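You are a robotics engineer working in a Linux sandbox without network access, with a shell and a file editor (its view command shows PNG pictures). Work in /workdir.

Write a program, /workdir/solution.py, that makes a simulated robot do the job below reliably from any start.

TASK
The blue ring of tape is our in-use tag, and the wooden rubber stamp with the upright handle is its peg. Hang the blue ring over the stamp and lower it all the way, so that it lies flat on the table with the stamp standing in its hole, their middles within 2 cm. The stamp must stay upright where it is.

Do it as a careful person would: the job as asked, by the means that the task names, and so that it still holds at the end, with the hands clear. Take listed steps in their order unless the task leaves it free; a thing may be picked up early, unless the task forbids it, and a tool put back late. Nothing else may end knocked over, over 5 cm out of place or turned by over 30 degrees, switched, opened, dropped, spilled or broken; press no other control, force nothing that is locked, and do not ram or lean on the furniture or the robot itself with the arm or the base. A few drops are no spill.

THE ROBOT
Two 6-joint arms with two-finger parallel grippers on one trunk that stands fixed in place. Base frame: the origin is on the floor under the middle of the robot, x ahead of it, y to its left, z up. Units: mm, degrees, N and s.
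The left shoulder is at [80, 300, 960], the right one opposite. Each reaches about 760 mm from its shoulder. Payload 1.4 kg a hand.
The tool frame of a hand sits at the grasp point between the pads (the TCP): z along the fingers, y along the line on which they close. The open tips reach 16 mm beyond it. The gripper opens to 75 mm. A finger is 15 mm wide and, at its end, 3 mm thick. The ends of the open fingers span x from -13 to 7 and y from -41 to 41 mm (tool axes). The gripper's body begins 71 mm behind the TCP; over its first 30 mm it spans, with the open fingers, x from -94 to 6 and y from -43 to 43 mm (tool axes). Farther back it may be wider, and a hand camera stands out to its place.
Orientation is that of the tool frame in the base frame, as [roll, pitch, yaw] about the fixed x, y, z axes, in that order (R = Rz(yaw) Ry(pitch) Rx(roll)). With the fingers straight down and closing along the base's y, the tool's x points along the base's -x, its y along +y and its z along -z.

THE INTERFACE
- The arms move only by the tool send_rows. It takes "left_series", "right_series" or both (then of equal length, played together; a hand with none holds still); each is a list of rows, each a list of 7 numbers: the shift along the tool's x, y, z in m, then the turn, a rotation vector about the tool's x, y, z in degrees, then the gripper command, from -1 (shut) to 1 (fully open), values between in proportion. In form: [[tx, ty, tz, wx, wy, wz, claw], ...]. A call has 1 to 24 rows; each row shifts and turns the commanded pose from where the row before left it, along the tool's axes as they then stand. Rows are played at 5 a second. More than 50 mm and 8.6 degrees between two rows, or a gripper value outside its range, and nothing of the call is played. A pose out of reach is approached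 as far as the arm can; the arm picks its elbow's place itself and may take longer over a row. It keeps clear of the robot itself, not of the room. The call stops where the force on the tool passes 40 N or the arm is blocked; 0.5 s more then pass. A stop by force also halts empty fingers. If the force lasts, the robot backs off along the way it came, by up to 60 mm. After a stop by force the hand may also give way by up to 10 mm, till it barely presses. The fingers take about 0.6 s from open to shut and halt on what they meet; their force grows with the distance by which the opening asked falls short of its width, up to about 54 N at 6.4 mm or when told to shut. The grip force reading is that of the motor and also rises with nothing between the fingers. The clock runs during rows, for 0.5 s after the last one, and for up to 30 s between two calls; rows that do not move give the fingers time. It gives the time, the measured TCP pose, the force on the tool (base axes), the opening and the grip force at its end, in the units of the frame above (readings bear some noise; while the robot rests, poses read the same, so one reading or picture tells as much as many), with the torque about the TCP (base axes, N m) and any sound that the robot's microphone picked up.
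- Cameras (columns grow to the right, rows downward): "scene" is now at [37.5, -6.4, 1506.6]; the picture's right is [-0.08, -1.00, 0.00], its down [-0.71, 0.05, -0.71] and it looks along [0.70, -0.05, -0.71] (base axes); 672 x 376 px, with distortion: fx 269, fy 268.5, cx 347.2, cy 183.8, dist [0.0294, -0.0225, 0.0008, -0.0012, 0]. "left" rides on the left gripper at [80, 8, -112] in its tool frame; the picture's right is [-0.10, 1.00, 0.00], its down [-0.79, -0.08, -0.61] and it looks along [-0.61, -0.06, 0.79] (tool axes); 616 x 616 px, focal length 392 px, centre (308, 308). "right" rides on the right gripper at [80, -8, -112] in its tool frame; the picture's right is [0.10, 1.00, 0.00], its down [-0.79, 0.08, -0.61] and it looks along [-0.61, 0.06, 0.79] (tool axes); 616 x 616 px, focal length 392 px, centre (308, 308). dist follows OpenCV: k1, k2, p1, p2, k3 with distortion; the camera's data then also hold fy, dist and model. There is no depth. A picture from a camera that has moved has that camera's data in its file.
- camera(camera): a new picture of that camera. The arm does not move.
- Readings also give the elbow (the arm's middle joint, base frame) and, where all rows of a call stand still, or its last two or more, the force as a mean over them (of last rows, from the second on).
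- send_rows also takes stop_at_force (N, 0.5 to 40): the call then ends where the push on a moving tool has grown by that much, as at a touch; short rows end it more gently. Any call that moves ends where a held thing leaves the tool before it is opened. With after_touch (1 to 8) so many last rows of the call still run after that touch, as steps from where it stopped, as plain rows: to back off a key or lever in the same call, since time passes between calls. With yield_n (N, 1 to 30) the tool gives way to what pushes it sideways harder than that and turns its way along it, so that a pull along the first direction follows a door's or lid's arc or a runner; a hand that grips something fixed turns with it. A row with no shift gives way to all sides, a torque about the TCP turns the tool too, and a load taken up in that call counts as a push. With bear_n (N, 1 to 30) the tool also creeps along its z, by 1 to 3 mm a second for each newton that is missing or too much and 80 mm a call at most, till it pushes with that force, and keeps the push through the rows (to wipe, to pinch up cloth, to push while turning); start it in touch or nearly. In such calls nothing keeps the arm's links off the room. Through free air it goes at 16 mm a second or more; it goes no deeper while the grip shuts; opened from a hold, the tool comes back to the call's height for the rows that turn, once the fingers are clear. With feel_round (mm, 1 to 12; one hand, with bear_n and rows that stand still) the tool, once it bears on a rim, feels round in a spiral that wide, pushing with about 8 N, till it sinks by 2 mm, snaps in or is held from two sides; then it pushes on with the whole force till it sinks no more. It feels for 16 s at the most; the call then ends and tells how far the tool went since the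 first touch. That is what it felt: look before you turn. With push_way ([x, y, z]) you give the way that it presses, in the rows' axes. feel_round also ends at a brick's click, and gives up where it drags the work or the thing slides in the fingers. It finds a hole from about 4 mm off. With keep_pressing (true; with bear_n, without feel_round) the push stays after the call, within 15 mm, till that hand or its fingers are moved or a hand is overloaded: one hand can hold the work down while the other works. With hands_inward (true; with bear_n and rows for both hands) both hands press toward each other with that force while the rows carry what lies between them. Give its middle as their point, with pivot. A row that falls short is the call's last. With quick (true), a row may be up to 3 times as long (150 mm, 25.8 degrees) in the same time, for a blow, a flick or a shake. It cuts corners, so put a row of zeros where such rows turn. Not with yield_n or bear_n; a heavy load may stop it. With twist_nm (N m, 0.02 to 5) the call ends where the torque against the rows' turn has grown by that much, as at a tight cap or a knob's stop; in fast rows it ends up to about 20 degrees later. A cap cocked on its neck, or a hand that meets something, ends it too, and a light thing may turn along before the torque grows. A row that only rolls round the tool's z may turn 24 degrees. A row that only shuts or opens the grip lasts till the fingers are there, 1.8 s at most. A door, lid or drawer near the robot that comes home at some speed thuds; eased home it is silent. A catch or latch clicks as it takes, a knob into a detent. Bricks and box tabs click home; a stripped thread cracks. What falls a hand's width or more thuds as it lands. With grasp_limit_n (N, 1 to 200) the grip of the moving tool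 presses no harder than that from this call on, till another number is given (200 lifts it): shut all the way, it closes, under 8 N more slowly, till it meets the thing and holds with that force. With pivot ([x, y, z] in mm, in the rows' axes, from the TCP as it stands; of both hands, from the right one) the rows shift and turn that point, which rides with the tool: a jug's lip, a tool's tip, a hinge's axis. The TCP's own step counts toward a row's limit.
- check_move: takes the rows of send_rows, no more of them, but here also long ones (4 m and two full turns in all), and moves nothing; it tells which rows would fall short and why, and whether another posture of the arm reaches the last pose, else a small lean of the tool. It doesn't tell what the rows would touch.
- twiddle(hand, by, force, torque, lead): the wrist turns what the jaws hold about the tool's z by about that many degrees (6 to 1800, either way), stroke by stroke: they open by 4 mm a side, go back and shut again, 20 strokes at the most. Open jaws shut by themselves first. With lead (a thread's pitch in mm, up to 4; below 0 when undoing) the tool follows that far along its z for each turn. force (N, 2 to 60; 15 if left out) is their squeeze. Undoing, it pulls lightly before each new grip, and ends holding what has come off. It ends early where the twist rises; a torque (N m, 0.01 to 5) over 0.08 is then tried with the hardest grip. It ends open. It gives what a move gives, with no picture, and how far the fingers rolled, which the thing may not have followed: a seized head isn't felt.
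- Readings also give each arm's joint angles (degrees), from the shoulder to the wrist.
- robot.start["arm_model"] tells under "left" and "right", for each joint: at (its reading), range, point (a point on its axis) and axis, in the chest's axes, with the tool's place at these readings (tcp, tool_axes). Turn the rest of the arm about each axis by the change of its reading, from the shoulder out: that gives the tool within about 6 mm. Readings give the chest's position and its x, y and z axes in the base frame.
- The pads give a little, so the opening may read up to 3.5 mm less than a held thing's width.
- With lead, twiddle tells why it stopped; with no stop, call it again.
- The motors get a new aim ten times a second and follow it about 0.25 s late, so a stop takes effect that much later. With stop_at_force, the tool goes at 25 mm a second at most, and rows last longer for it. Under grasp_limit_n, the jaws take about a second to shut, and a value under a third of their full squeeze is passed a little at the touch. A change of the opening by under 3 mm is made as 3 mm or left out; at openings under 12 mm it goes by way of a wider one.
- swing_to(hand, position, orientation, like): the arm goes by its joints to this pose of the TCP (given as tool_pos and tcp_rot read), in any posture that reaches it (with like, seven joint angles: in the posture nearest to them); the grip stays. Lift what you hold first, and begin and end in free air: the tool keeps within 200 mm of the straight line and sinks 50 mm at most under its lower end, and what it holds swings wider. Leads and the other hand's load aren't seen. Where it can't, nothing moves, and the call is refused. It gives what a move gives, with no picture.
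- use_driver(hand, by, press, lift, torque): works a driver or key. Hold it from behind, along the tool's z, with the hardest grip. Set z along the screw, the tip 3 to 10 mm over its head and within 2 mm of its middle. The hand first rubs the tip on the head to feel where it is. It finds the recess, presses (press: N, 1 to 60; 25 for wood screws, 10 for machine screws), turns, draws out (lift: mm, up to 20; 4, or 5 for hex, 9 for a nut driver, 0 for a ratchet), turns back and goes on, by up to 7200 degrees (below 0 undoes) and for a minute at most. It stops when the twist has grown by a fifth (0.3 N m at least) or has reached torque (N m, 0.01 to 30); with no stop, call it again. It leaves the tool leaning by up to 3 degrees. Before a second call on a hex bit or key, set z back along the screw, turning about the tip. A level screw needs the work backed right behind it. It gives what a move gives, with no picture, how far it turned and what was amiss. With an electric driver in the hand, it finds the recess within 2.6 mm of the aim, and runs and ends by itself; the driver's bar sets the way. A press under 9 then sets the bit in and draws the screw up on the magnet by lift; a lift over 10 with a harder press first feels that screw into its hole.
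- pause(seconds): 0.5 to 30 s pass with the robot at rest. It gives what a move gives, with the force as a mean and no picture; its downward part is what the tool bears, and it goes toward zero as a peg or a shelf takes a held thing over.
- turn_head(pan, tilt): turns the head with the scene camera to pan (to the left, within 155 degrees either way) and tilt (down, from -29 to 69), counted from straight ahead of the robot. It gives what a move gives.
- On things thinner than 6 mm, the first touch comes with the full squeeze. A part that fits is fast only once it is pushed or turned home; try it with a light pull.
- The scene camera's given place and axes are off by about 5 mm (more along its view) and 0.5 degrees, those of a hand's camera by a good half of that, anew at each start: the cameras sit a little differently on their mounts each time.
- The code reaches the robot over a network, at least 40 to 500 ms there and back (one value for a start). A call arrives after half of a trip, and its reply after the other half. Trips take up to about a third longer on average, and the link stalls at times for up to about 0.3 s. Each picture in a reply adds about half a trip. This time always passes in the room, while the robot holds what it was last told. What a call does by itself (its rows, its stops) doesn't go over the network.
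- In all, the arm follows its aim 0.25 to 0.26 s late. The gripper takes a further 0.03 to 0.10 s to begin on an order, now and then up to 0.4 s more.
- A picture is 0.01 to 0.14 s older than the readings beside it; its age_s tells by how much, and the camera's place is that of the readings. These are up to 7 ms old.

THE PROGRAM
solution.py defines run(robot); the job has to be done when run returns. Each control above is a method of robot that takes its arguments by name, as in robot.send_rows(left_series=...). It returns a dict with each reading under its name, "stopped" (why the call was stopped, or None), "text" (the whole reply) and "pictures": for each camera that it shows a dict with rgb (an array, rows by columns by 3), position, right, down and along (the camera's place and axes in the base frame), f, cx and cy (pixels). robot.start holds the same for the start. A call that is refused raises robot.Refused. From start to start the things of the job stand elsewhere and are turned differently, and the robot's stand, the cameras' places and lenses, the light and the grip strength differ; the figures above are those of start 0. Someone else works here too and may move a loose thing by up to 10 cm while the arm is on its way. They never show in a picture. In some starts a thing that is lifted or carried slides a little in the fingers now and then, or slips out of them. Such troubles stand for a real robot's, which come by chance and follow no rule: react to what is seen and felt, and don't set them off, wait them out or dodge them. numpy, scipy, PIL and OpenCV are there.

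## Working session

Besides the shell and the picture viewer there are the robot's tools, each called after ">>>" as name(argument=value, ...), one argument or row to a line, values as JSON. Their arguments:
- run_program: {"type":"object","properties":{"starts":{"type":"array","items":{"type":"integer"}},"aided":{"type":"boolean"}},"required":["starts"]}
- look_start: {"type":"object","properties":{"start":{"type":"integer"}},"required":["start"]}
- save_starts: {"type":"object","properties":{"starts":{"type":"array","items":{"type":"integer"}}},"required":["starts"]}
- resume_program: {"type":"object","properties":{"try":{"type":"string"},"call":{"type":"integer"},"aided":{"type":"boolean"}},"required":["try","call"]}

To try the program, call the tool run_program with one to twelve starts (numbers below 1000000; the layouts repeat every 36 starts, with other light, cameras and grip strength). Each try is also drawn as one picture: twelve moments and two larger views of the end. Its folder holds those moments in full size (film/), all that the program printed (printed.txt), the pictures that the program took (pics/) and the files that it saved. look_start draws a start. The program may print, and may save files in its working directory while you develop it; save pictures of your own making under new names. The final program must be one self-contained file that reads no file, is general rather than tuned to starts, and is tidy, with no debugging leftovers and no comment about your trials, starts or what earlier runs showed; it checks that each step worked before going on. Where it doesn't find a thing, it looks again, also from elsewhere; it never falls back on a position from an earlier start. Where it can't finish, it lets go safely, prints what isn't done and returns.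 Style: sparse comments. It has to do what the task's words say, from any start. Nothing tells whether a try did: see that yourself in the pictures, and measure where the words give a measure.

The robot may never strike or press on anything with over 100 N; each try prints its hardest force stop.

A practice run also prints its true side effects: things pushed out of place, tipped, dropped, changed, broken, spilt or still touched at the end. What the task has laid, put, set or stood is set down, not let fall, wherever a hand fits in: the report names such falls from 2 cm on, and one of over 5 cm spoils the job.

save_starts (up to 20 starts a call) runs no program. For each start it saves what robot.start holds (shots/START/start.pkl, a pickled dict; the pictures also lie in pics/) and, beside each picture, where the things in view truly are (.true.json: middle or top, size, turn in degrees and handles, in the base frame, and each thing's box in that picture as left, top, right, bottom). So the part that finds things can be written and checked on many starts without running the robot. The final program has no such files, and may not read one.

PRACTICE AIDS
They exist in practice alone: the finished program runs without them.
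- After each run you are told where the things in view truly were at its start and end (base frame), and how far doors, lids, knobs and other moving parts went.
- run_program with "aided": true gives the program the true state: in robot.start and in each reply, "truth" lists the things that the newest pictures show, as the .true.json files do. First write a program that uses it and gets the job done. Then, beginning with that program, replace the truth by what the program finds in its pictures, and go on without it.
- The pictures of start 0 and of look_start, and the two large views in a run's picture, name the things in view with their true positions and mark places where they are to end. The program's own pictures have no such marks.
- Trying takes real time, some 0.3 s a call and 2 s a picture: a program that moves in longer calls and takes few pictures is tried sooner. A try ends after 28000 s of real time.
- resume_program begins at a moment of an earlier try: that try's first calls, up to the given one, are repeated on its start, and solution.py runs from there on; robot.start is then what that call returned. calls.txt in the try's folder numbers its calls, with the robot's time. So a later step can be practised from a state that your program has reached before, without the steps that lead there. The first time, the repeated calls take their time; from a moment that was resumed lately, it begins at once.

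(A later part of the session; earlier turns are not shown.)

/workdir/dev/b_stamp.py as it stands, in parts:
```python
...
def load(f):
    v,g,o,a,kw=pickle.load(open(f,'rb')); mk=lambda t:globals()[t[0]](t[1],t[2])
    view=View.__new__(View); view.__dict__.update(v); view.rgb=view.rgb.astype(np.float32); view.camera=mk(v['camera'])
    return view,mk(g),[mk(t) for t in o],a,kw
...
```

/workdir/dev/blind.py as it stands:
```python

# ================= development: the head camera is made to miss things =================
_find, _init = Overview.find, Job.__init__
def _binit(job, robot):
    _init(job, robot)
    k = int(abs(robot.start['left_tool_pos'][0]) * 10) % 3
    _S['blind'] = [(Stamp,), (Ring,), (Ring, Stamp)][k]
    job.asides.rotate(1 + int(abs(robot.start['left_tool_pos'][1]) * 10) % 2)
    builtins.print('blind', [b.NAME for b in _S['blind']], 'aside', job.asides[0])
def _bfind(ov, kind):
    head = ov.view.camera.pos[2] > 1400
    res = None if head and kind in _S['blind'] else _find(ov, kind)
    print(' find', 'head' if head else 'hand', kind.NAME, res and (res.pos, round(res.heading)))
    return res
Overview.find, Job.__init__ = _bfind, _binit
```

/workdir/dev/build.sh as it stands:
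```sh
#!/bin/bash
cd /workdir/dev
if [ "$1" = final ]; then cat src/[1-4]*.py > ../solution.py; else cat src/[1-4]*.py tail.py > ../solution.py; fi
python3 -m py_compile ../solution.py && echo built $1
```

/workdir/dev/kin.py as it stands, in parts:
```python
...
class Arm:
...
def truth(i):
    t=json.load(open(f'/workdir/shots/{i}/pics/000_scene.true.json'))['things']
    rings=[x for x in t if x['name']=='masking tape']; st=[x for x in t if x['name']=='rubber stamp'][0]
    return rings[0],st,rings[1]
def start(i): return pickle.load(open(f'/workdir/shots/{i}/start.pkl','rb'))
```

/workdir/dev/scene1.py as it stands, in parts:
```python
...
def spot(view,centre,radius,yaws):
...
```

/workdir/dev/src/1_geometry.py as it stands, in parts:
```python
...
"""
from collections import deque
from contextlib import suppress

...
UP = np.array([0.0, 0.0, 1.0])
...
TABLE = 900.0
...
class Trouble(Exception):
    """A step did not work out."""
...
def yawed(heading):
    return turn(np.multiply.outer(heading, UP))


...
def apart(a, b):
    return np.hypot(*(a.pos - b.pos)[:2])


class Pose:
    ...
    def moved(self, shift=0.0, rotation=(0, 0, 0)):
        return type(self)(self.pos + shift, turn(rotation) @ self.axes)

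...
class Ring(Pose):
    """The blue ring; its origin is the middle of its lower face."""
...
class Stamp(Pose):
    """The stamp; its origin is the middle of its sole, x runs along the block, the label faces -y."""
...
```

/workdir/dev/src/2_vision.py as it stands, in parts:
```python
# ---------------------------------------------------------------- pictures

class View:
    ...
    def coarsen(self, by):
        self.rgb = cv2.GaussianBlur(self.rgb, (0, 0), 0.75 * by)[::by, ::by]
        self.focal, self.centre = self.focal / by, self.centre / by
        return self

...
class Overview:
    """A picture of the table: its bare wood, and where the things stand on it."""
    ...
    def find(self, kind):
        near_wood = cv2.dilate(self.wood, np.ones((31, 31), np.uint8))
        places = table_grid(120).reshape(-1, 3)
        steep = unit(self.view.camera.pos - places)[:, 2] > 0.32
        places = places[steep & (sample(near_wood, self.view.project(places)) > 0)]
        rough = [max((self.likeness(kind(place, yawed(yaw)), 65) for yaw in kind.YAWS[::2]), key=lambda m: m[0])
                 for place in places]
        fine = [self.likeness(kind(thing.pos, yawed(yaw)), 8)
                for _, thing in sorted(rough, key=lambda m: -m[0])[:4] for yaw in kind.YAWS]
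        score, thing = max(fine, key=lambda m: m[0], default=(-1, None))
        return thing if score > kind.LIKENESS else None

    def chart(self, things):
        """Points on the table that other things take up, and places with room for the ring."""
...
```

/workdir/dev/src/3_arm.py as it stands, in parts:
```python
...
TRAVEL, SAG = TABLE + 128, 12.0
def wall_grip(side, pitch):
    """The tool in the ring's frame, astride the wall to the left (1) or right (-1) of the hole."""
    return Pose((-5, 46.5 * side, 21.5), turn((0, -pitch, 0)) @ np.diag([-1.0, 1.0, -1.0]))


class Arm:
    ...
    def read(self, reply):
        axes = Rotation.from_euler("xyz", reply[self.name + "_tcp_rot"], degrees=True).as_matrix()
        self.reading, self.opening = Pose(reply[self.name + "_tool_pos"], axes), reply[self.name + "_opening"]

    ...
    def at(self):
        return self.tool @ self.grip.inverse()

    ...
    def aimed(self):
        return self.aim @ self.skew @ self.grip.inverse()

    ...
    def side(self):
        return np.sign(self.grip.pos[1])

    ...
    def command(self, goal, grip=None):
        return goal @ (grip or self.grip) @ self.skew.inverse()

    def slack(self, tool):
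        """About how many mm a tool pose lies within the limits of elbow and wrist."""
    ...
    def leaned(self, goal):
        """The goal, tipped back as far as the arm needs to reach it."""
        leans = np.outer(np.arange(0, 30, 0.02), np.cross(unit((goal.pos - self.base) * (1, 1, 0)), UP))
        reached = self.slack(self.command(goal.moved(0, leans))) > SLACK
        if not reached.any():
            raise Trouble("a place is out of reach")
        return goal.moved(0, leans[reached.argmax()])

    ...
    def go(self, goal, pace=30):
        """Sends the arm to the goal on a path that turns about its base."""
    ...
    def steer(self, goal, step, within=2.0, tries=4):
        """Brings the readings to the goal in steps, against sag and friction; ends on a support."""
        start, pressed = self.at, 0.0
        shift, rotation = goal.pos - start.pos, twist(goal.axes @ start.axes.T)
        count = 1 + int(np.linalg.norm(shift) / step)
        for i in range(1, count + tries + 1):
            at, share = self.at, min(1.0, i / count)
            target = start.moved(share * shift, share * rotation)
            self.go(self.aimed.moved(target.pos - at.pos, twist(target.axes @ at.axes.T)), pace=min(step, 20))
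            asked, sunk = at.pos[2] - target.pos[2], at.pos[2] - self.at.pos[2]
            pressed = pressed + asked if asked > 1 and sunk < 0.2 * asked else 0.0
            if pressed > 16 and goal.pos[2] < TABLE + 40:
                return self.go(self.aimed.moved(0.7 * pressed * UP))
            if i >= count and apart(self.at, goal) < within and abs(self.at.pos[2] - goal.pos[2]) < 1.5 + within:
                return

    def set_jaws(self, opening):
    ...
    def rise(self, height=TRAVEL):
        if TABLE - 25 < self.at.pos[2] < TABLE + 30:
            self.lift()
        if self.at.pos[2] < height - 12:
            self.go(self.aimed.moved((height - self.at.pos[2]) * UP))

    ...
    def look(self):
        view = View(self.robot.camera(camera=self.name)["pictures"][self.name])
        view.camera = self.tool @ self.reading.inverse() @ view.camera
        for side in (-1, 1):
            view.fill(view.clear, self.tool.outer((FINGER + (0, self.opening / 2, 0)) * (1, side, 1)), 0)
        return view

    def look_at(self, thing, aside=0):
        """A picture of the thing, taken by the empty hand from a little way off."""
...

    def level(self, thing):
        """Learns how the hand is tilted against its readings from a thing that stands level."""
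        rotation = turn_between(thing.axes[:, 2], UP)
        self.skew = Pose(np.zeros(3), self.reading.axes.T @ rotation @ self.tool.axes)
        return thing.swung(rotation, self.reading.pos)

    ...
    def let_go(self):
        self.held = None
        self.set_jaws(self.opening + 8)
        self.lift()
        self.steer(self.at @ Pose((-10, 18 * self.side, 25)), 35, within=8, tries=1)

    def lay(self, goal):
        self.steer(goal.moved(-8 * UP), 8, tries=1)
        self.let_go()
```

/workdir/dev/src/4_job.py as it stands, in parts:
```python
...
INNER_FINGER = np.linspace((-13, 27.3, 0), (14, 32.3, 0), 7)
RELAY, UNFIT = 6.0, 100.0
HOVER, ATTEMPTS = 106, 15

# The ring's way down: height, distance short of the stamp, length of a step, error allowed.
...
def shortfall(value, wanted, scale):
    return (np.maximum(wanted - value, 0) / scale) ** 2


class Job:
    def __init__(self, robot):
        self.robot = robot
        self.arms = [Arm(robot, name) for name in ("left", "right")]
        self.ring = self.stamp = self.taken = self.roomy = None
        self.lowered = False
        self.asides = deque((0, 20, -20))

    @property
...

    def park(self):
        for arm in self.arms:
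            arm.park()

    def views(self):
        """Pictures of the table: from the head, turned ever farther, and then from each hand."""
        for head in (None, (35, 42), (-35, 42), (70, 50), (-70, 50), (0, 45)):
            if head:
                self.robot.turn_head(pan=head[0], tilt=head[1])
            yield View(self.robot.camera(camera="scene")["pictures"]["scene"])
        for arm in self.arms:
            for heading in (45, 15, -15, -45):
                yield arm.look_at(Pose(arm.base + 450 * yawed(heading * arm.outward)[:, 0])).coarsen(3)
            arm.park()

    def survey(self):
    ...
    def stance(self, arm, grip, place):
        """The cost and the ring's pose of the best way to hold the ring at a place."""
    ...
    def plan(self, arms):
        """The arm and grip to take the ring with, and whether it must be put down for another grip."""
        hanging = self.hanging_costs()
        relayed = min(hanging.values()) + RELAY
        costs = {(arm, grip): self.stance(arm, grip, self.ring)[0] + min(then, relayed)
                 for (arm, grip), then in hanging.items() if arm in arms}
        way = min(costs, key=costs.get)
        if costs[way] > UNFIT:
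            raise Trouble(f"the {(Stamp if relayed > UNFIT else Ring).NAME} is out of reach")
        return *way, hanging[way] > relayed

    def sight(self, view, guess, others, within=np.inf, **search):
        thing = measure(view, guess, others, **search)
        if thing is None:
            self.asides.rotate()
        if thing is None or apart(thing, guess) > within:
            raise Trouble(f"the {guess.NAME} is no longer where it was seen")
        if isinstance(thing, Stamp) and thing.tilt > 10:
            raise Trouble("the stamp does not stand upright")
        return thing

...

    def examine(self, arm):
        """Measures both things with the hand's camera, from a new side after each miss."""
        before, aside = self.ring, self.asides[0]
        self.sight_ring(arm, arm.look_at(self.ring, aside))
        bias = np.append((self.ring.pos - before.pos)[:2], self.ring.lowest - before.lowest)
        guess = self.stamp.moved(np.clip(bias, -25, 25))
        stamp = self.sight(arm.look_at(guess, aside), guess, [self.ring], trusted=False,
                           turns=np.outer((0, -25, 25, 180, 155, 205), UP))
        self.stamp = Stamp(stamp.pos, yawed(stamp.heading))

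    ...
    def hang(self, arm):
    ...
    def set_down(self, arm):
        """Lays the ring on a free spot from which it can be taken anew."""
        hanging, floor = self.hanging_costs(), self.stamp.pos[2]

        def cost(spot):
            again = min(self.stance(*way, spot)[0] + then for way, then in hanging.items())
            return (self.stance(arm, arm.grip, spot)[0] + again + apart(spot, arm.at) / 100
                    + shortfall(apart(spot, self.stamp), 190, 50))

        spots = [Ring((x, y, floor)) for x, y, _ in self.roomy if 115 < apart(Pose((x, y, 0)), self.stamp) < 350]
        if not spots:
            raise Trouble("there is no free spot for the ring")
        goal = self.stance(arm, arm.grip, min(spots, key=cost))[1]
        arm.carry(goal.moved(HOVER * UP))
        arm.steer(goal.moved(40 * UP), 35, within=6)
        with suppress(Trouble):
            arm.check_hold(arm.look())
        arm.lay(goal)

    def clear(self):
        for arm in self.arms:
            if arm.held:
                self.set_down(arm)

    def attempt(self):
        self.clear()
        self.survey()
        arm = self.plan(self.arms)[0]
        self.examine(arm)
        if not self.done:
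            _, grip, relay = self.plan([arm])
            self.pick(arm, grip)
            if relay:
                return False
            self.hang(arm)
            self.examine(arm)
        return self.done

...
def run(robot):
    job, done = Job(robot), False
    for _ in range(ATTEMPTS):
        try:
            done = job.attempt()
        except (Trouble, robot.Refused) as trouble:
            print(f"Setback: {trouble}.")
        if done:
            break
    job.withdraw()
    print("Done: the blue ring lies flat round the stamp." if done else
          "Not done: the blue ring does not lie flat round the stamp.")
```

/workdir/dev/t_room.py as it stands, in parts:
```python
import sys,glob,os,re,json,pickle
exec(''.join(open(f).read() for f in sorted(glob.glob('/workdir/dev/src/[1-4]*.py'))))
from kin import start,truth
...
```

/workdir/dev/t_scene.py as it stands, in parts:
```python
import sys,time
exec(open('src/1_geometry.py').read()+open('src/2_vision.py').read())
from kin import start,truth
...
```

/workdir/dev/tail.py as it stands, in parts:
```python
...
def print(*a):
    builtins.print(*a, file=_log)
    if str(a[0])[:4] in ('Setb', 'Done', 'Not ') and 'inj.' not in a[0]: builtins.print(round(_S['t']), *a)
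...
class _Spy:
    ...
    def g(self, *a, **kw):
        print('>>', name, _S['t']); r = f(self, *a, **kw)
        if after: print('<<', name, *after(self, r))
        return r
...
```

```bash
cd /workdir/dev; python3 - <<'EOF'
def sub(f,a,b):
    s=open(f).read(); assert s.count(a)==1,(f,a,s.count(a)); open(f,'w').write(s.replace(a,b))
sub('src/2_vision.py','[:, 2] > 0.32','[:, 2] > 0.45')
sub('src/3_arm.py','''    def park(self):
        axes = yawed(60 * self.outward)
        goal = Pose((self.base + 340 * axes[:, 0]) * (1, 1, 0) + TRAVEL * UP, axes)
        if apart(self.aimed, goal) > 60:
            self.rise()
            self.go(goal)
''','''    def post(self, heading):
        return Pose(self.base * (1, 1, 0), yawed(heading * self.outward)) @ Pose((340, 0, TRAVEL))

    def park(self):
        if apart(self.aimed, self.post(60)) > 60:
            self.rise()
            self.go(self.post(60))
''')
sub('src/3_arm.py','''    def level(self, thing):
''','''    def scan(self, heading):
        """A coarse picture of the table in one direction, taken by the empty hand from high up."""
        self.grip, self.jaws = wall_grip(0, 25), 75
        self.go(self.post(heading).moved(50 * UP))
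        return self.look().coarsen(3)

    def level(self, thing):
''')
sub('src/3_arm.py','''                return self.go(self.aimed.moved(0.7 * pressed * UP))
''','''                return self.go(self.aimed.moved(0.7 * pressed * UP))
            if np.linalg.norm(self.at.pos - self.aimed.pos) > 40:
                return self.go(self.aimed.moved((self.at.pos - self.aimed.pos) / 2))
''')
sub('src/3_arm.py','''against sag and friction; ends on a support."""''','''against sag and friction; eases off where it is held up."""''')
sub('src/3_arm.py','''    def lay(self, goal):
        self.steer(goal.moved(-8 * UP), 8, tries=1)
        self.let_go()
''','''    def lay(self, goal, within=np.inf):
        self.steer(goal.moved(-8 * UP), 8, tries=1)
        if self.at.pos[2] > goal.pos[2] + within:
            raise Trouble("the ring came to rest above the table")
        self.let_go()
''')
sub('src/4_job.py','''        """Pictures of the table: from the head, turned ever farther, and then from each hand."""
        for head in (None, (35, 42), (-35, 42), (70, 50), (-70, 50), (0, 45)):
            if head:
                self.robot.turn_head(pan=head[0], tilt=head[1])
            yield View(self.robot.camera(camera="scene")["pictures"]["scene"])
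        for arm in self.arms:
            for heading in (45, 15, -15, -45):
                yield arm.look_at(Pose(arm.base + 450 * yawed(heading * arm.outward)[:, 0])).coarsen(3)
            arm.park()
''','''        """Pictures of the table: from the head, turned to either side, and then from each hand."""
        pan, tilt = self.robot.start["head pan, tilt"]
        for aside in (0, 40, -40):
            self.robot.turn_head(pan=pan + aside, tilt=tilt)
            yield View(self.robot.camera(camera="scene")["pictures"]["scene"])
        for arm in self.arms:
            yield from map(arm.scan, (30, 0, -30))
            arm.park()
''')
sub('src/4_job.py','''        self.lowered = False
        self.asides''','''        self.lowered, self.relay_cost = False, 6.0
        self.asides''')
sub('src/4_job.py','''RELAY, UNFIT = 6.0, 100.0
HOVER, ATTEMPTS = 106, 15
''','''HOVER, UNFIT, ATTEMPTS = 106, 100.0, 15
''')
sub('src/4_job.py','''min(hanging.values()) + RELAY''','''min(hanging.values()) + self.relay_cost''')
sub('src/4_job.py','''(Stamp if relayed > UNFIT else Ring)''','''(Stamp if min(hanging.values()) > UNFIT else Ring)''')
sub('src/4_job.py','''            if relay:
                return False
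''','''            if relay:
                self.set_down(arm)
                self.relay_cost *= 2.5
                return False
''')
sub('src/4_job.py','''                    + shortfall(apart(spot, self.stamp), 190, 50))
''','''                    + shortfall(apart(spot, self.stamp), 190, 50)
                    + shortfall(self.taken.query(spot.pos[:2])[0], 100, 12))
''')
sub('src/4_job.py','''        arm.carry(goal.moved(HOVER * UP))
        arm.steer(goal.moved(40 * UP), 35, within=6)
''','''        self.roomy = self.roomy[np.linalg.norm(self.roomy - goal.pos, axis=1) > 60]
        arm.carry(goal.moved(HOVER * UP))
        arm.steer(goal.moved(40 * UP), 35, within=6)
''')
sub('src/4_job.py','''        arm.lay(goal)
''','''        arm.lay(goal, within=15)
''')
EOF
python3 - <<'EOF'
import pickle; s=pickle.load(open('/workdir/shots/0/start.pkl','rb')); print(type(s['head pan, tilt']), type(s['head pan, tilt'][0]))
EOF
cat > t_relay.py <<'EOF'
import sys,time,glob
src=''.join(open(f).read() for f in sorted(glob.glob('/workdir/dev/src/[1-4]*.py')))
for rep in sys.argv[1:]:
    a,b=rep.split('=>'); assert a in src,a; src=src.replace(a,b)
exec(src)
from kin import start,truth
from multiprocessing import Pool
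class R: pass
class Stop(Exception): pass
def one(i):
    rb=R(); rb.start=start(i); r,s,c=truth(i); j=Job(rb)
    j.ring=Ring([*r['centre'][:2],900]); j.stamp=Stamp([*s['centre'][:2],900],yawed(s['yaw']))
    taken,j.roomy=Overview(View(rb.start['pictures']['scene'])).chart([j.ring,j.stamp]); j.taken=cKDTree(taken[:,:2])
    arm,grip,relay=j.plan(j.arms); arm.grip=grip; arm.reading=j.stance(arm,grip,j.ring if relay else j.stamp)[1]@grip
    def carry(g): j.ring=Ring([*g.pos[:2],900]); raise Stop
    arm.carry=carry
    try: j.set_down(arm)
    except Stop: pass
    j.relay_cost*=2.5 if relay else 1
    a2,g2,r2=j.plan(j.arms)
    return f"{i:2d} {'RELAY' if relay else '     '} {arm.name[0]} spot {j.ring.pos[:2]} stamp {apart(j.ring,j.stamp):.0f} cream {np.hypot(*(j.ring.pos[:2]-c['centre'][:2])):.0f} lay {j.stance(arm,grip,j.ring)[0]:.1f} then {a2.name[0]} pick {j.stance(a2,g2,j.ring)[0]:.1f} hang {j.stance(a2,g2,j.stamp)[0]:.1f} {'RELAY' if r2 else ''}"
with Pool(4) as p: print(*p.map(one,range(36)),sep='\n')
EOF
python3 t_relay.py
```

```text
<class 'list'> <class 'float'>
 0       r spot [ 490. -160.] stamp 181 cream 434 lay 0.0 then r pick 0.0 hang 0.6 
 1       r spot [ 560. -160.] stamp 175 cream 320 lay 0.0 then r pick 0.0 hang 0.5 
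 2       r spot [560. -90.] stamp 178 cream 350 lay 0.0 then r pick 0.0 hang 0.3 
 3       r spot [560. -55.] stamp 175 cream 219 lay 0.0 then r pick 0.0 hang 0.2 
 4       r spot [ 560. -125.] stamp 179 cream 337 lay 0.0 then r pick 0.0 hang 0.4 
 5       r spot [455. 120.] stamp 186 cream 171 lay 0.0 then l pick 0.0 hang 0.4 
 6 RELAY r spot [595. -55.] stamp 127 cream 351 lay 0.5 then l pick 3.5 hang 2.9 
 7 RELAY r spot [490. -90.] stamp 184 cream 320 lay 0.0 then l pick 0.0 hang 1.7 
 8       r spot [ 490. -125.] stamp 174 cream 371 lay 0.0 then r pick 0.0 hang 0.4 
 9       r spot [490. -90.] stamp 164 cream 340 lay 0.5 then l pick 0.0 hang 0.8 
10       r spot [ 490. -160.] stamp 177 cream 386 lay 0.0 then r pick 0.0 hang 0.5 
11 RELAY r spot [ 525. -125.] stamp 187 cream 358 lay 0.0 then l pick 2.2 hang 5.5 
12       r spot [455. -90.] stamp 175 cream 333 lay 0.0 then r pick 0.0 hang 0.8 
13       r spot [ 630. -195.] stamp 173 cream 356 lay 0.0 then r pick 0.0 hang 0.7 
14       r spot [560. -55.] stamp 173 cream 318 lay 0.0 then r pick 0.0 hang 0.3 
15       r spot [ 630. -125.] stamp 183 cream 336 lay 0.0 then r pick 0.0 hang 0.5 
16       l spot [455.  15.] stamp 174 cream 285 lay 0.0 then l pick 0.0 hang 1.0 
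17       r spot [ 630. -230.] stamp 179 cream 440 lay 0.5 then r pick 0.5 hang 2.5 
18       r spot [420.  85.] stamp 188 cream 150 lay 0.0 then l pick 0.0 hang 0.2 
19       r spot [ 490. -160.] stamp 171 cream 326 lay 0.0 then r pick 0.0 hang 0.5 
20       r spot [ 630. -160.] stamp 180 cream 371 lay 0.0 then r pick 0.0 hang 0.6 
21       l spot [385. 365.] stamp 176 cream 299 lay 0.0 then l pick 0.0 hang 2.6 
22       r spot [ 595. -160.] stamp 172 cream 374 lay 0.0 then r pick 0.0 hang 0.6 
23       r spot [490. -90.] stamp 191 cream 340 lay 2.0 then l pick 0.0 hang 0.9 
24       r spot [ 490. -125.] stamp 177 cream 353 lay 0.0 then r pick 0.0 hang 0.4 
25       r spot [490. 120.] stamp 184 cream 165 lay 2.0 then l pick 2.0 hang 5.8 
26       r spot [455. -20.] stamp 179 cream 296 lay 0.0 then r pick 0.0 hang 0.1 
27       r spot [ 455. -125.] stamp 183 cream 365 lay 0.0 then r pick 0.0 hang 0.5 
28       r spot [455. -90.] stamp 167 cream 333 lay 0.0 then l pick 0.0 hang 0.7 
29       r spot [490. -55.] stamp 173 cream 287 lay 0.0 then r pick 0.0 hang 0.2 
30       l spot [455. -55.] stamp 184 cream 347 lay 0.0 then l pick 0.0 hang 0.9 
31       r spot [455. -90.] stamp 172 cream 333 lay 0.0 then l pick 0.0 hang 0.8 
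32       l spot [560. -20.] stamp 172 cream 294 lay 0.5 then l pick 0.5 hang 2.4 
33       r spot [ 525. -125.] stamp 176 cream 343 lay 0.0 then r pick 0.0 hang 0.8 
34       r spot [ 560. -125.] stamp 173 cream 335 lay 0.0 then r pick 0.0 hang 0.4 
35       l spot [455. -90.] stamp 182 cream 333 lay 0.0 then l pick 0.0 hang 0.8 
```

```bash
cd /workdir/dev; ./build.sh; cat blind.py >> ../solution.py; python3 -m py_compile ../solution.py
```

```text
built
```

>>> run_program(
  starts=[273,258,260,263,268,276,270,281,254,267,283,287],
  aided=true,
)

```text
start 273: the program ran to its end; ended at 256 s after 185 calls; force stops 0; side effects: none; picture: runs/021_start273/film.png
truly, at the start (base frame, mm): masking tape middle [495.0, 438.0, 912.0], turned -45.0 degrees; rubber stamp middle [409.0, 539.0, 939.0], turned -45.0 degrees; masking tape middle [276.0, 643.0, 912.0], turned -45.0 degrees
truly, at the end (base frame, mm): masking tape middle [278.0, 437.0, 912.0], turned -41.0 degrees; work table top [368.0, 863.0, 900.0], turned -45.0 degrees; rubber stamp middle [409.0, 539.0, 939.0], turned -45.0 degrees; masking tape middle [276.0, 643.0, 912.0], turned -45.0 degrees
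blind ['stamp'] aside 20
53 Setback: the ring cannot be hung as it now sits in the fingers.
90 Setback: a place is out of reach.
103 Setback: a place is out of reach.
116 Setback: a place is out of reach.
129 Setback: a place is out of reach.
141 Setback: a place is out of reach.
154 Setback: a place is out of reach.
167 Setback: a place is out of reach.
180 Setback: a place is out of reach.
192 Setback: a place is out of reach.
205 Setback: a place is out of reach.
218 Setback: a place is out of reach.
231 Setback: a place is out of reach.
243 Setback: a place is out of reach.
256 Setback: a place is out of reach.
256 Not done: the blue ring does not lie flat round the stamp.

start 258: the program ran to its end; ended at 343 s after 204 calls; force stops 0; side effects: none; picture: runs/021_start258/film.png
truly, at the start (base frame, mm): masking tape middle [649.0, -82.0, 912.0], turned 113.0 degrees; work table top [970.0, 350.0, 900.0], turned -90.0 degrees; rubber stamp middle [616.0, 70.0, 939.0], turned -90.0 degrees; masking tape middle [750.0, 260.0, 912.0], turned -90.0 degrees
truly, at the end (base frame, mm): masking tape middle [615.0, 68.0, 912.0], turned 102.0 degrees; work table top [970.0, 350.0, 900.0], turned -90.0 degrees; rubber stamp middle [616.0, 70.0, 939.0], turned -90.0 degrees
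blind ['blue ring', 'stamp'] aside -20
343 Done: the blue ring lies flat round the stamp.

start 260: the program ran to its end; ended at 169 s after 104 calls; force stops 0; side effects: none; picture: runs/021_start260/film.png
truly, at the start (base frame, mm): masking tape middle [655.0, -156.0, 912.0], turned 129.0 degrees; work table top [870.0, 300.0, 900.0], turned -90.0 degrees; rubber stamp middle [526.0, 45.0, 939.0], turned -90.0 degrees; masking tape middle [650.0, 210.0, 912.0], turned -90.0 degrees
truly, at the end (base frame, mm): masking tape middle [526.0, 47.0, 912.0], turned 151.0 degrees; work table top [870.0, 300.0, 900.0], turned -90.0 degrees; rubber stamp middle [526.0, 45.0, 939.0], turned -90.0 degrees
blind ['stamp'] aside -20
59 Setback: the blue ring is no longer where it was seen.
169 Done: the blue ring lies flat round the stamp.

start 263: the program ran to its end; ended at 305 s after 185 calls; force stops 0; side effects: none; picture: runs/021_start263/film.png
truly, at the start (base frame, mm): masking tape middle [626.0, -174.0, 912.0], turned -45.0 degrees; work table top [870.0, 300.0, 900.0], turned -90.0 degrees; rubber stamp middle [638.0, 24.0, 939.0], turned -90.0 degrees; masking tape middle [650.0, 210.0, 912.0], turned -90.0 degrees
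truly, at the end (base frame, mm): masking tape middle [638.0, 23.0, 912.0], turned -72.0 degrees; rubber stamp middle [638.0, 24.0, 939.0], turned -90.0 degrees
blind ['stamp'] aside -20
168 Setback: the ring slipped out of the fingers.
305 Done: the blue ring lies flat round the stamp.

start 268: the program ran to its end; ended at 278 s after 183 calls; force stops 0; side effects: none; picture: runs/021_start268/film.png
truly, at the start (base frame, mm): masking tape middle [533.0, -90.0, 912.0], turned 103.0 degrees; work table top [820.0, 350.0, 900.0], turned -90.0 degrees; rubber stamp middle [600.0, 112.0, 939.0], turned -90.0 degrees; masking tape middle [600.0, 260.0, 912.0], turned -90.0 degrees
truly, at the end (base frame, mm): masking tape middle [599.0, 109.0, 912.0], turned 60.0 degrees; work table top [820.0, 350.0, 900.0], turned -90.0 degrees; rubber stamp middle [600.0, 112.0, 939.0], turned -90.0 degrees
blind ['blue ring', 'stamp'] aside -20
82 Setback: the ring slid in the fingers as it was lifted.
278 Done: the blue ring lies flat round the stamp.

start 276: the program ran to its end; ended at 200 s after 143 calls; force stops 0; side effects: none; picture: runs/021_start276/film.png
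truly, at the start (base frame, mm): masking tape middle [579.0, -148.0, 912.0], turned -44.0 degrees; work table top [820.0, 300.0, 900.0], turned -90.0 degrees; rubber stamp middle [543.0, 44.0, 939.0], turned -90.0 degrees; masking tape middle [600.0, 210.0, 912.0], turned -90.0 degrees
truly, at the end (base frame, mm): masking tape middle [543.0, 46.0, 912.0], turned 2.0 degrees; work table top [820.0, 300.0, 900.0], turned -90.0 degrees; rubber stamp middle [543.0, 44.0, 939.0], turned -90.0 degrees
blind ['blue ring', 'stamp'] aside -20
200 Done: the blue ring lies flat round the stamp.

start 270: the program ran to its end; ended at 195 s after 137 calls; force stops 0; side effects: none; picture: runs/021_start270/film.png
truly, at the start (base frame, mm): masking tape middle [443.0, -229.0, 912.0], turned -56.0 degrees; work table top [770.0, 250.0, 900.0], turned -90.0 degrees; rubber stamp middle [459.0, -99.0, 939.0], turned -90.0 degrees; masking tape middle [550.0, 160.0, 912.0], turned -90.0 degrees
truly, at the end (base frame, mm): masking tape middle [459.0, -96.0, 912.0], turned -10.0 degrees; work table top [770.0, 250.0, 900.0], turned -90.0 degrees; rubber stamp middle [459.0, -99.0, 939.0], turned -90.0 degrees
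blind ['blue ring'] aside 20
195 Done: the blue ring lies flat round the stamp.

start 281: the program ran to its end; ended at 153 s after 83 calls; force stops 0; side effects: none; picture: runs/021_start281/film.png
truly, at the start (base frame, mm): masking tape middle [564.0, -215.0, 912.0], turned -98.0 degrees; work table top [820.0, 300.0, 900.0], turned -90.0 degrees; rubber stamp middle [456.0, 115.0, 939.0], turned -90.0 degrees; masking tape middle [600.0, 210.0, 912.0], turned -90.0 degrees
truly, at the end (base frame, mm): masking tape middle [455.0, 117.0, 912.0], turned -45.0 degrees; work table top [820.0, 300.0, 900.0], turned -90.0 degrees; rubber stamp middle [456.0, 115.0, 939.0], turned -90.0 degrees
blind ['blue ring'] aside 20
153 Done: the blue ring lies flat round the stamp.

start 254: the program ran to its end; ended at 147 s after 101 calls; force stops 0; side effects: none; picture: runs/021_start254/film.png
truly, at the start (base frame, mm): masking tape middle [510.0, -158.0, 912.0], turned 75.0 degrees; work table top [770.0, 350.0, 900.0], turned -90.0 degrees; rubber stamp middle [422.0, 22.0, 939.0], turned -90.0 degrees; masking tape middle [550.0, 260.0, 912.0], turned -90.0 degrees
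truly, at the end (base frame, mm): masking tape middle [422.0, 24.0, 912.0], turned 128.0 degrees; work table top [770.0, 350.0, 900.0], turned -90.0 degrees; rubber stamp middle [422.0, 22.0, 939.0], turned -90.0 degrees
blind ['stamp'] aside -20
57 Setback: the blue ring is no longer where it was seen.
147 Done: the blue ring lies flat round the stamp.

start 267: the program ran to its end; ended at 185 s after 105 calls; force stops 0; side effects: none; picture: runs/021_start267/film.png
truly, at the start (base frame, mm): masking tape middle [630.0, -140.0, 912.0], turned 82.0 degrees; work table top [870.0, 300.0, 900.0], turned -90.0 degrees; rubber stamp middle [521.0, 22.0, 939.0], turned -90.0 degrees; masking tape middle [650.0, 210.0, 912.0], turned -90.0 degrees
truly, at the end (base frame, mm): masking tape middle [522.0, 23.0, 912.0], turned 143.0 degrees; work table top [870.0, 300.0, 900.0], turned -90.0 degrees; rubber stamp middle [521.0, 22.0, 939.0], turned -90.0 degrees
blind ['blue ring'] aside 20
185 Done: the blue ring lies flat round the stamp.

start 283: the program ran to its end; ended at 160 s after 111 calls; force stops 0; side effects: none; picture: runs/021_start283/film.png
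truly, at the start (base frame, mm): masking tape middle [535.0, -191.0, 912.0], turned 133.0 degrees; work table top [820.0, 300.0, 900.0], turned -90.0 degrees; rubber stamp middle [556.0, 49.0, 939.0], turned -90.0 degrees; masking tape middle [600.0, 210.0, 912.0], turned -90.0 degrees
truly, at the end (base frame, mm): masking tape middle [557.0, 51.0, 912.0], turned -172.0 degrees; rubber stamp middle [556.0, 49.0, 939.0], turned -90.0 degrees
blind ['blue ring', 'stamp'] aside 20
51 Setback: the blue ring is no longer where it was seen.
160 Done: the blue ring lies flat round the stamp.

start 287: the program ran to its end; ended at 211 s after 173 calls; force stops 0; side effects: none; picture: runs/021_start287/film.png
truly, at the start (base frame, mm): masking tape middle [511.0, -81.0, 912.0], turned 111.0 degrees; work table top [820.0, 300.0, 900.0], turned -90.0 degrees; rubber stamp middle [584.0, 38.0, 939.0], turned -90.0 degrees; masking tape middle [600.0, 210.0, 912.0], turned -90.0 degrees
truly, at the end (base frame, mm): masking tape middle [584.0, 38.0, 912.0], turned 100.0 degrees; work table top [820.0, 300.0, 900.0], turned -90.0 degrees; rubber stamp middle [584.0, 38.0, 939.0], turned -90.0 degrees
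blind ['stamp'] aside -20
70 Setback: the ring cannot be hung as it now sits in the fingers.
211 Done: the blue ring lies flat round the stamp.
```

```bash
cd /workdir/runs; sed -n '/>> set_down/,$p' 021_start273/log.txt | grep -v 'find head' | head -42 | cut -c1-170; cd ../dev; python3 - <<'EOF'
import glob
exec(''.join(open(f).read() for f in sorted(glob.glob('/workdir/dev/src/[1-4]*.py'))))
from kin import start,truth
class R: pass
rb=R(); rb.start=start(0); a=Arm(rb,'left')
for pitch in (45,35,25):
  for z in (TRAVEL,TABLE):
    print(pitch,z,[(r,int(a.slack(Pose(a.base*(1,1,0)+(r,0,z))@wall_grip(0,pitch)))) for r in range(100,420,30)])
print(rb.start['arm_model']['left'])
EOF
```

```text
>> set_down 52.7
     57.1 l n10 at [ 279.2  434.9 1006.6] h31 t0.5 bias [0.8 0.1 3.1] [ 0.3 -0.4  0.2] sl95 e[-21.6, 0.0, 110.6, 60.3] o16.0 F [-0.5, -1.6, -4.0] 
     58.2 l n2 at [277.2 434.  981.6] h31 t1.2 bias [3.1 1.1 3.1] [ 0.7 -1.1  0.3] sl117 e[-22.5, 0.0, 116.6, 55.9] o16.0 F [2.1, 0.4, 2.9] 
     59.2 l n2 at [278.8 434.2 956.7] h32 t0.1 bias [4.  1.8 3. ] [ 0.6 -1.1  0. ] sl143 e[-23.9, 0.0, 123.6, 49.2] o16.0 F [2.6, 1.5, 1.8] 
     60.2 l n2 at [279.7 435.  932.1] h32 t0.3 bias [4.4 1.8 2.6] [ 0.6 -0.8 -0.3] sl167 e[-24.0, 0.0, 129.3, 43.3] o16.0 F [2.9, -0.3, 2.1] 
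 M8 blue ring  [280.1 434.5 932.3] d[ 0.4 -0.5  0.2] tilt [-0.2 -0.1] h32 q0.91/260 0.0s [mask [274.0, 435.0, 953.0] t3] [rubb [409.0, 539.0, 939.0] t0 y-45.0] [mask [276
     61.2 l n1 at [279.2 433.9 924.8] h32 t0.1 bias [5.2 2.5 3.1] [ 0.6 -0.9 -0.3] sl173 e[-24.1, 0.0, 131.1, 41.8] o16.0 F [2.4, 1.1, 1.2] 
     62.0 l n1 at [281.8 435.  921. ] h32 t0.4 bias [3.5 2.1 0.4] [ 0.5 -0.7 -0.1] sl180 e[-23.9, 0.0, 131.9, 40.4] o16.0 F [0.2, -1.6, 1.8] 
     63.0 l n2 at [279.5 434.9 910. ] h32 t0.2 bias [4.  1.9 1.9] [ 0.6 -0.6 -0.1] sl187 e[-23.8, 0.0, 134.3, 38.1] o16.0 F [1.1, -1.0, 0.0] 
     63.8 l n1 at [280.3 434.9 905.4] h32 t0.2 bias [3.8 1.8 0.9] [ 0.4 -0.8 -0.1] sl192 e[-23.2, 0.0, 134.9, 37.2] o16.0 F [0.4, 0.3, 0.7] 
     64.8 l n2 at [280.  435.4 897.9] h32 t0.2 bias [3.8 1.3 0.6] [ 0.2 -0.8 -0.4] sl200 e[-23.2, 0.0, 136.7, 35.0] o16.0 F [1.0, -0.2, 1.9] 
     65.8 l n2 at [281.7 436.5 894.1] h32 t0.7 bias [ 2.1 -0.3 -2.9] [-0.3 -0.3 -0.5] sl207 e[-23.1, 0.0, 137.8, 33.4] o16.0 F [0.8, 0.0, 4.1] 
     66.8 l n2 at [284.2 437.6 890.9] h31 t1.4 bias [ -2.1  -3.  -10.2] [-1.1  0.8 -0.3] sl214 e[-23.0, 0.0, 138.8, 31.6] o16.0 F [0.9, -1.1, 8.1] 
     67.8 l n2 at [284.4 437.6 889.3] h31 t1.4 bias [ -6.5  -5.6 -15.8] [-1.9  1.9 -0.2] sl214 e[-22.9, 0.0, 139.0, 31.3] o16.0 F [-1.4, -2.6, 10.0] 
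>> let_go 67.8
     69.2 l n4 at [280.3 435.3 879. ] h31 t0.1 bias [-2.4 -3.2 -5.5] [-1.1  0.7 -0.1] sl214 e[-21.9, 0.0, 140.2, 30.5] o23.9 F [-0.6, -2.2, 4.5] 
     70.0 l n1 at [275.2 433.  879.6] h31 t1.4 bias [ 2.7 -1.   3.9] [-0.4 -0.4 -0.1] sl204 e[-22.0, 0.0, 139.7, 32.4] o24.3 F [-0.7, -0.6, -2.5] 
     71.1 l n2 at [280.1 434.  898.5] h31 t0.4 bias [2.9 0.3 4.4] [-0.1 -0.5  0. ] sl192 e[-23.0, 0.0, 136.3, 35.7] o23.9 F [-2.1, 0.2, -3.3] 
     72.1 l n2 at [281.3 435.  908.6] h31 t0.3 bias [1.9 0.5 4.9] [ 0.1 -0.4  0.1] sl183 e[-23.1, 0.0, 134.1, 38.0] o23.9 F [-0.1, 0.3, -2.9] 
     73.5 l n4 at [282.5 414.2 933.5] h31 t0.5 bias [1.5 0.9 5. ] [ 0.3 -0.4  0.3] sl156 e[-24.9, 0.0, 129.3, 44.7] o23.9 F [-1.2, 2.0, -2.5] 
>> survey 73.5
     74.9 l n4 at [ 282.   414.1 1029.8] h31 t0.6 bias [2.  0.9 3.3] [0.2 0.1 0.1] sl74 e[-21.9, 0.0, 105.5, 65.1] o23.9 F [-3.3, -1.6, -5.3] 
     78.1 l n13 at [ 227.1  590.4 1025.1] h60 t0.9 bias [3.1 4.1 2.9] [ 0.6 -0.6 -0.3] sl96 e[-4.0, 0.0, 92.8, 60.8] o23.9 F [-2.0, -4.0, -3.6] 
     86.3 l n8 at [ 352.6  469.5 1076.3] h31 t0.2 bias [2.1 0.6 1.7] [-0.1  0.2 -0.6] sl15 e[7.2, 0.0, 69.7, 79.7] o74.9 F [-5.7, -3.7, -7.3] 
 find hand stamp (array([404.6, 535.1, 900. ]), -40)
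     90.4 l n11 at [ 229.1  593.3 1025.4] h60 t0.7 bias [1.1 1.3 2.6] [ 0.5 -0.6 -0.2] sl65 e[4.0, 0.0, 85.4, 68.1] o74.9 F [2.9, 2.2, 0.3] 
<< survey [271.6 436.1 900. ] [404.6 535.1 900. ] -40 [mask [278.0, 437.0, 912.0] t0] [rubb [409.0, 539.0, 939.0] t0 y-45.0] [mask [276.0, 643.0, 912.0] t0]
>> plan 90.4
<< plan left [ -5.  -46.5  21.5] [  0. -45.   0.] 
>> examine 90.4
Setback: a place is out of reach.
>> survey 90.4
     99.2 l n11 at [ 353.2  470.3 1077. ] h30 t0.2 bias [ 1.4 -0.2  1. ] [0.1 0.2 0. ] sl15 e[7.7, 0.0, 69.0, 80.1] o74.9 F [-0.7, 1.0, 0.0] 
 find hand stamp (array([404.2, 534.8, 900. ]), -40)
    103.1 l n11 at [ 229.2  592.9 1025.3] h60 t0.6 bias [1.  1.7 2.7] [ 0.5 -0.4 -0.1] sl65 e[3.8, 0.0, 85.8, 67.9] o74.9 F [2.5, 0.8, 1.3] 
<< survey [271.6 436.1 900. ] [404.2 534.8 900. ] -40 [mask [278.0, 437.0, 912.0] t0] [rubb [409.0, 539.0, 939.0] t0 y-45.0] [mask [276.0, 643.0, 912.0] t0]
>> plan 103.1
<< plan left [ -5.  -46.5  21.5] [  0. -45.   0.] 
>> examine 103.1
Setback: a place is out of reach.
>> survey 103.1
    112.1 l n11 at [ 353.7  469.3 1077.3] h30 t0.3 bias [0.9 0.8 0.7] [-0.2  0.2 -0. ] sl15 e[7.5, 0.0, 69.1, 80.0] o74.9 F [-4.5, -2.0, -5.9] 
45 1028.0 [(100, 28), (130, 54), (160, 79), (190, 102), (220, 123), (250, 141), (280, 156), (310, 168), (340, 176), (370, 160), (400, 142)]
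45 900.0 [(100, 61), (130, 104), (160, 148), (190, 189), (220, 224), (250, 253), (280, 275), (310, 290), (340, 277), (370, 254), (400, 230)]
35 1028.0 [(100, 9), (130, 32), (160, 53), (190, 72), (220, 88), (250, 102), (280, 113), (310, 121), (340, 126), (370, 121), (400, 102)]
35 900.0 [(100, 67), (130, 105), (160, 141), (190, 171), (220, 197), (250, 216), (280, 230), (310, 239), (340, 235), (370, 212), (400, 187)]
25 1028.0 [(100, -9), (130, 9), (160, 27), (190, 42), (220, 54), (250, 63), (280, 70), (310, 74), (340, 74), (370, 72), (400, 64)]
25 900.0 [(100, 68), (130, 100), (160, 127), (190, 150), (220, 167), (250, 179), (280, 187), (310, 191), (340, 192), (370, 171), (400, 146)]
{'at': [0.29, 7.81, 0.0, 118.24, 53.73, 89.69, -0.21], 'range': [[-148.0, 173.0], [-88.0, 118.0], [0.0, 0.0], [2.0, 175.0], [-88.0, 88.0], [2.0, 178.0], [-118.0, 118.0]], 'point': [[60.0, 300.0, -40.9], [80.0, 299.9, 0.0], [80.0, 299.9, 0.0], [115.9, 299.7, 261.6], [349.3, 298.5, 165.9], [389.0, 298.3, 92.0], [349.7, 298.3, 56.6]], 'axis': [[0.0, 0.0, -1.0], [0.0051, 1.0, 0.0], [0.0, 0.0, 0.0], [0.0051, 1.0, 0.0], [0.0051, 1.0, 0.0], [1.0, -0.0051, 0.0038], [-0.0038, 0.0055, 1.0]], 'slides': [False, False, False, False, False, False, False], 'tcp': [306.2, 298.0, -74.6], 'tool_axes': [[-1.0, 0.0087, -0.0038], [0.0088, 0.9999, -0.0055], [0.0038, -0.0055, -1.0]]}
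```

```bash
cd /workdir/dev; python3 - <<'EOF'
def sub(f,a,b):
    s=open(f).read(); assert s.count(a)==1,(f,a,s.count(a)); open(f,'w').write(s.replace(a,b))
sub('src/1_geometry.py','from collections import deque\n','')
sub('src/4_job.py','''        self.asides = deque((0, 20, -20))
''','')
sub('src/4_job.py','''        if thing is None:
            self.asides.rotate()
''','')
sub('src/4_job.py','''    def examine(self, arm):
        """Measures both things with the hand's camera, from a new side after each miss."""
        before, aside = self.ring, self.asides[0]
''','''    def examine(self, arm, aside):
        """Measures both things with the hand's camera."""
        before = self.ring
''')
sub('src/4_job.py','''    def attempt(self):
        self.clear()
        self.survey()
        arm = self.plan(self.arms)[0]
        self.examine(arm)
''','''    def attempt(self, aside):
        self.clear()
        self.survey()
        arm = self.plan(self.arms)[0]
        self.examine(arm, aside)
''')
sub('src/4_job.py','''            self.hang(arm)
            self.examine(arm)
''','''            self.hang(arm)
            self.examine(arm, aside)
''')
sub('src/4_job.py','''    for _ in range(ATTEMPTS):
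        try:
            done = job.attempt()
''','''    for aside in (0, 20, -20) * 5:  # Each new attempt looks from another side.
        try:
            done = job.attempt(aside)
''')
sub('src/4_job.py','''HOVER, UNFIT, ATTEMPTS = 106, 100.0, 15''','''HOVER, UNFIT = 106, 100.0''')
sub('src/4_job.py','''                    + shortfall(self.taken.query(spot.pos[:2])[0], 100, 12))
''','''                    + shortfall(self.taken.query(spot.pos[:2])[0], 100, 12)
                    + shortfall(min(apart(spot, Pose(each.base)) for each in self.arms), 380, 15))
''')
s=open('blind.py').read()
s=s.replace("    job.asides.rotate(1 + int(abs(robot.start['left_tool_pos'][1]) * 10) % 2)\n","").replace(", 'aside', job.asides[0]","")
open('blind.py','w').write(s)
EOF
python3 t_relay.py | awk '$1==21||$1==18||$1==5||/RELAY/'; grep -B6 'slipped' ../runs/021_start263/log.txt | cut -c1-150; python3 - <<'EOF'
import glob
exec(''.join(open(f).read() for f in sorted(glob.glob('src/[1-4]*.py'))))
from kin import start,truth
class R: pass
rb=R(); rb.start=start(0); a=Arm(rb,'left'); a.rise=lambda:None; a.look=lambda:None
def go(g): 
    l=a.leaned(g); print(f"{apart(g,T):.0f}/{l.tilt:.0f}/{a.slack(a.command(l)):.0f}",end=' ')
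a.go=go
for aside in (0,20):
    for r in (260,290,320,350,400,500,600,650,700):
        T=Pose(a.base+(r,0,-60)); print(r,end=':')
        try: a.look_at(T,aside)
        except Trouble: print('X',end=' ')
    print()
EOF
```

```text
 5       r spot [455. 120.] stamp 186 cream 171 lay 0.0 then l pick 0.0 hang 0.4 
 6 RELAY r spot [595. -55.] stamp 127 cream 351 lay 0.5 then l pick 3.5 hang 2.9 
 7 RELAY r spot [490. -90.] stamp 184 cream 320 lay 0.0 then l pick 0.0 hang 1.7 
11 RELAY r spot [ 525. -125.] stamp 187 cream 358 lay 0.0 then l pick 2.2 hang 5.5 
18       r spot [420.  85.] stamp 188 cream 150 lay 0.0 then l pick 0.0 hang 0.2 
21       l spot [455. 365.] stamp 180 cream 331 lay 0.0 then l pick 0.0 hang 2.6 
    164.5 l n2 at [ 510.7 -134.5  942.6] h-58 t0.6 bias [ 2.1 -4.8 16.2] [-1.6 -1.5 -0.1] sl46 e[42.5, 0.0, 63.1, 22.9] o18.6 F [0.6, -0.9, -2.5] 
    165.6 l n1 at [ 509.7 -133.9  945.4] h-58 t0.4 bias [ 2.5 -5.  22. ] [-1.8 -1.7 -0.1] sl43 e[42.4, 0.0, 62.3, 23.9] o18.6 F [-1.0, 2.2, -2.5] 
 M12 blue ring  [ 508.2 -132.2  944.8] d[-2.7  0.9  0.2] tilt [ 0.3 -0.2] h-1 q0.97/210 0.0s [mask [515.0, -123.0, 937.0] t0] [rubb [638.0, 24.0, 939.
<< pick left grip [ -3.  -46.2  22.1] [  0.  -48.8  -0. ] skew [0.  3.6 0.1]
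>> hang 165.6
    168.4 l n3 at [ 512.1 -134.2 1043.4] h-58 t2.8 bias [0. 0. 0.] [0. 0. 0.] sl10 e[46.0, 0.0, 35.6, 43.9] o0.0 F [1.5, -2.0, 0.6] stopped in row 3 (
Setback: the ring slipped out of the fingers.
260:120/0/63 290:120/0/87 320:120/0/109 350:120/0/129 400:120/0/157 500:120/0/155 600:120/0/87 650:120/0/49 700:130/0/17 
260:X 290:120/0/47 320:120/0/80 350:120/0/105 400:120/0/135 500:120/0/135 600:120/0/68 650:120/0/30 700:150/0/11 
```

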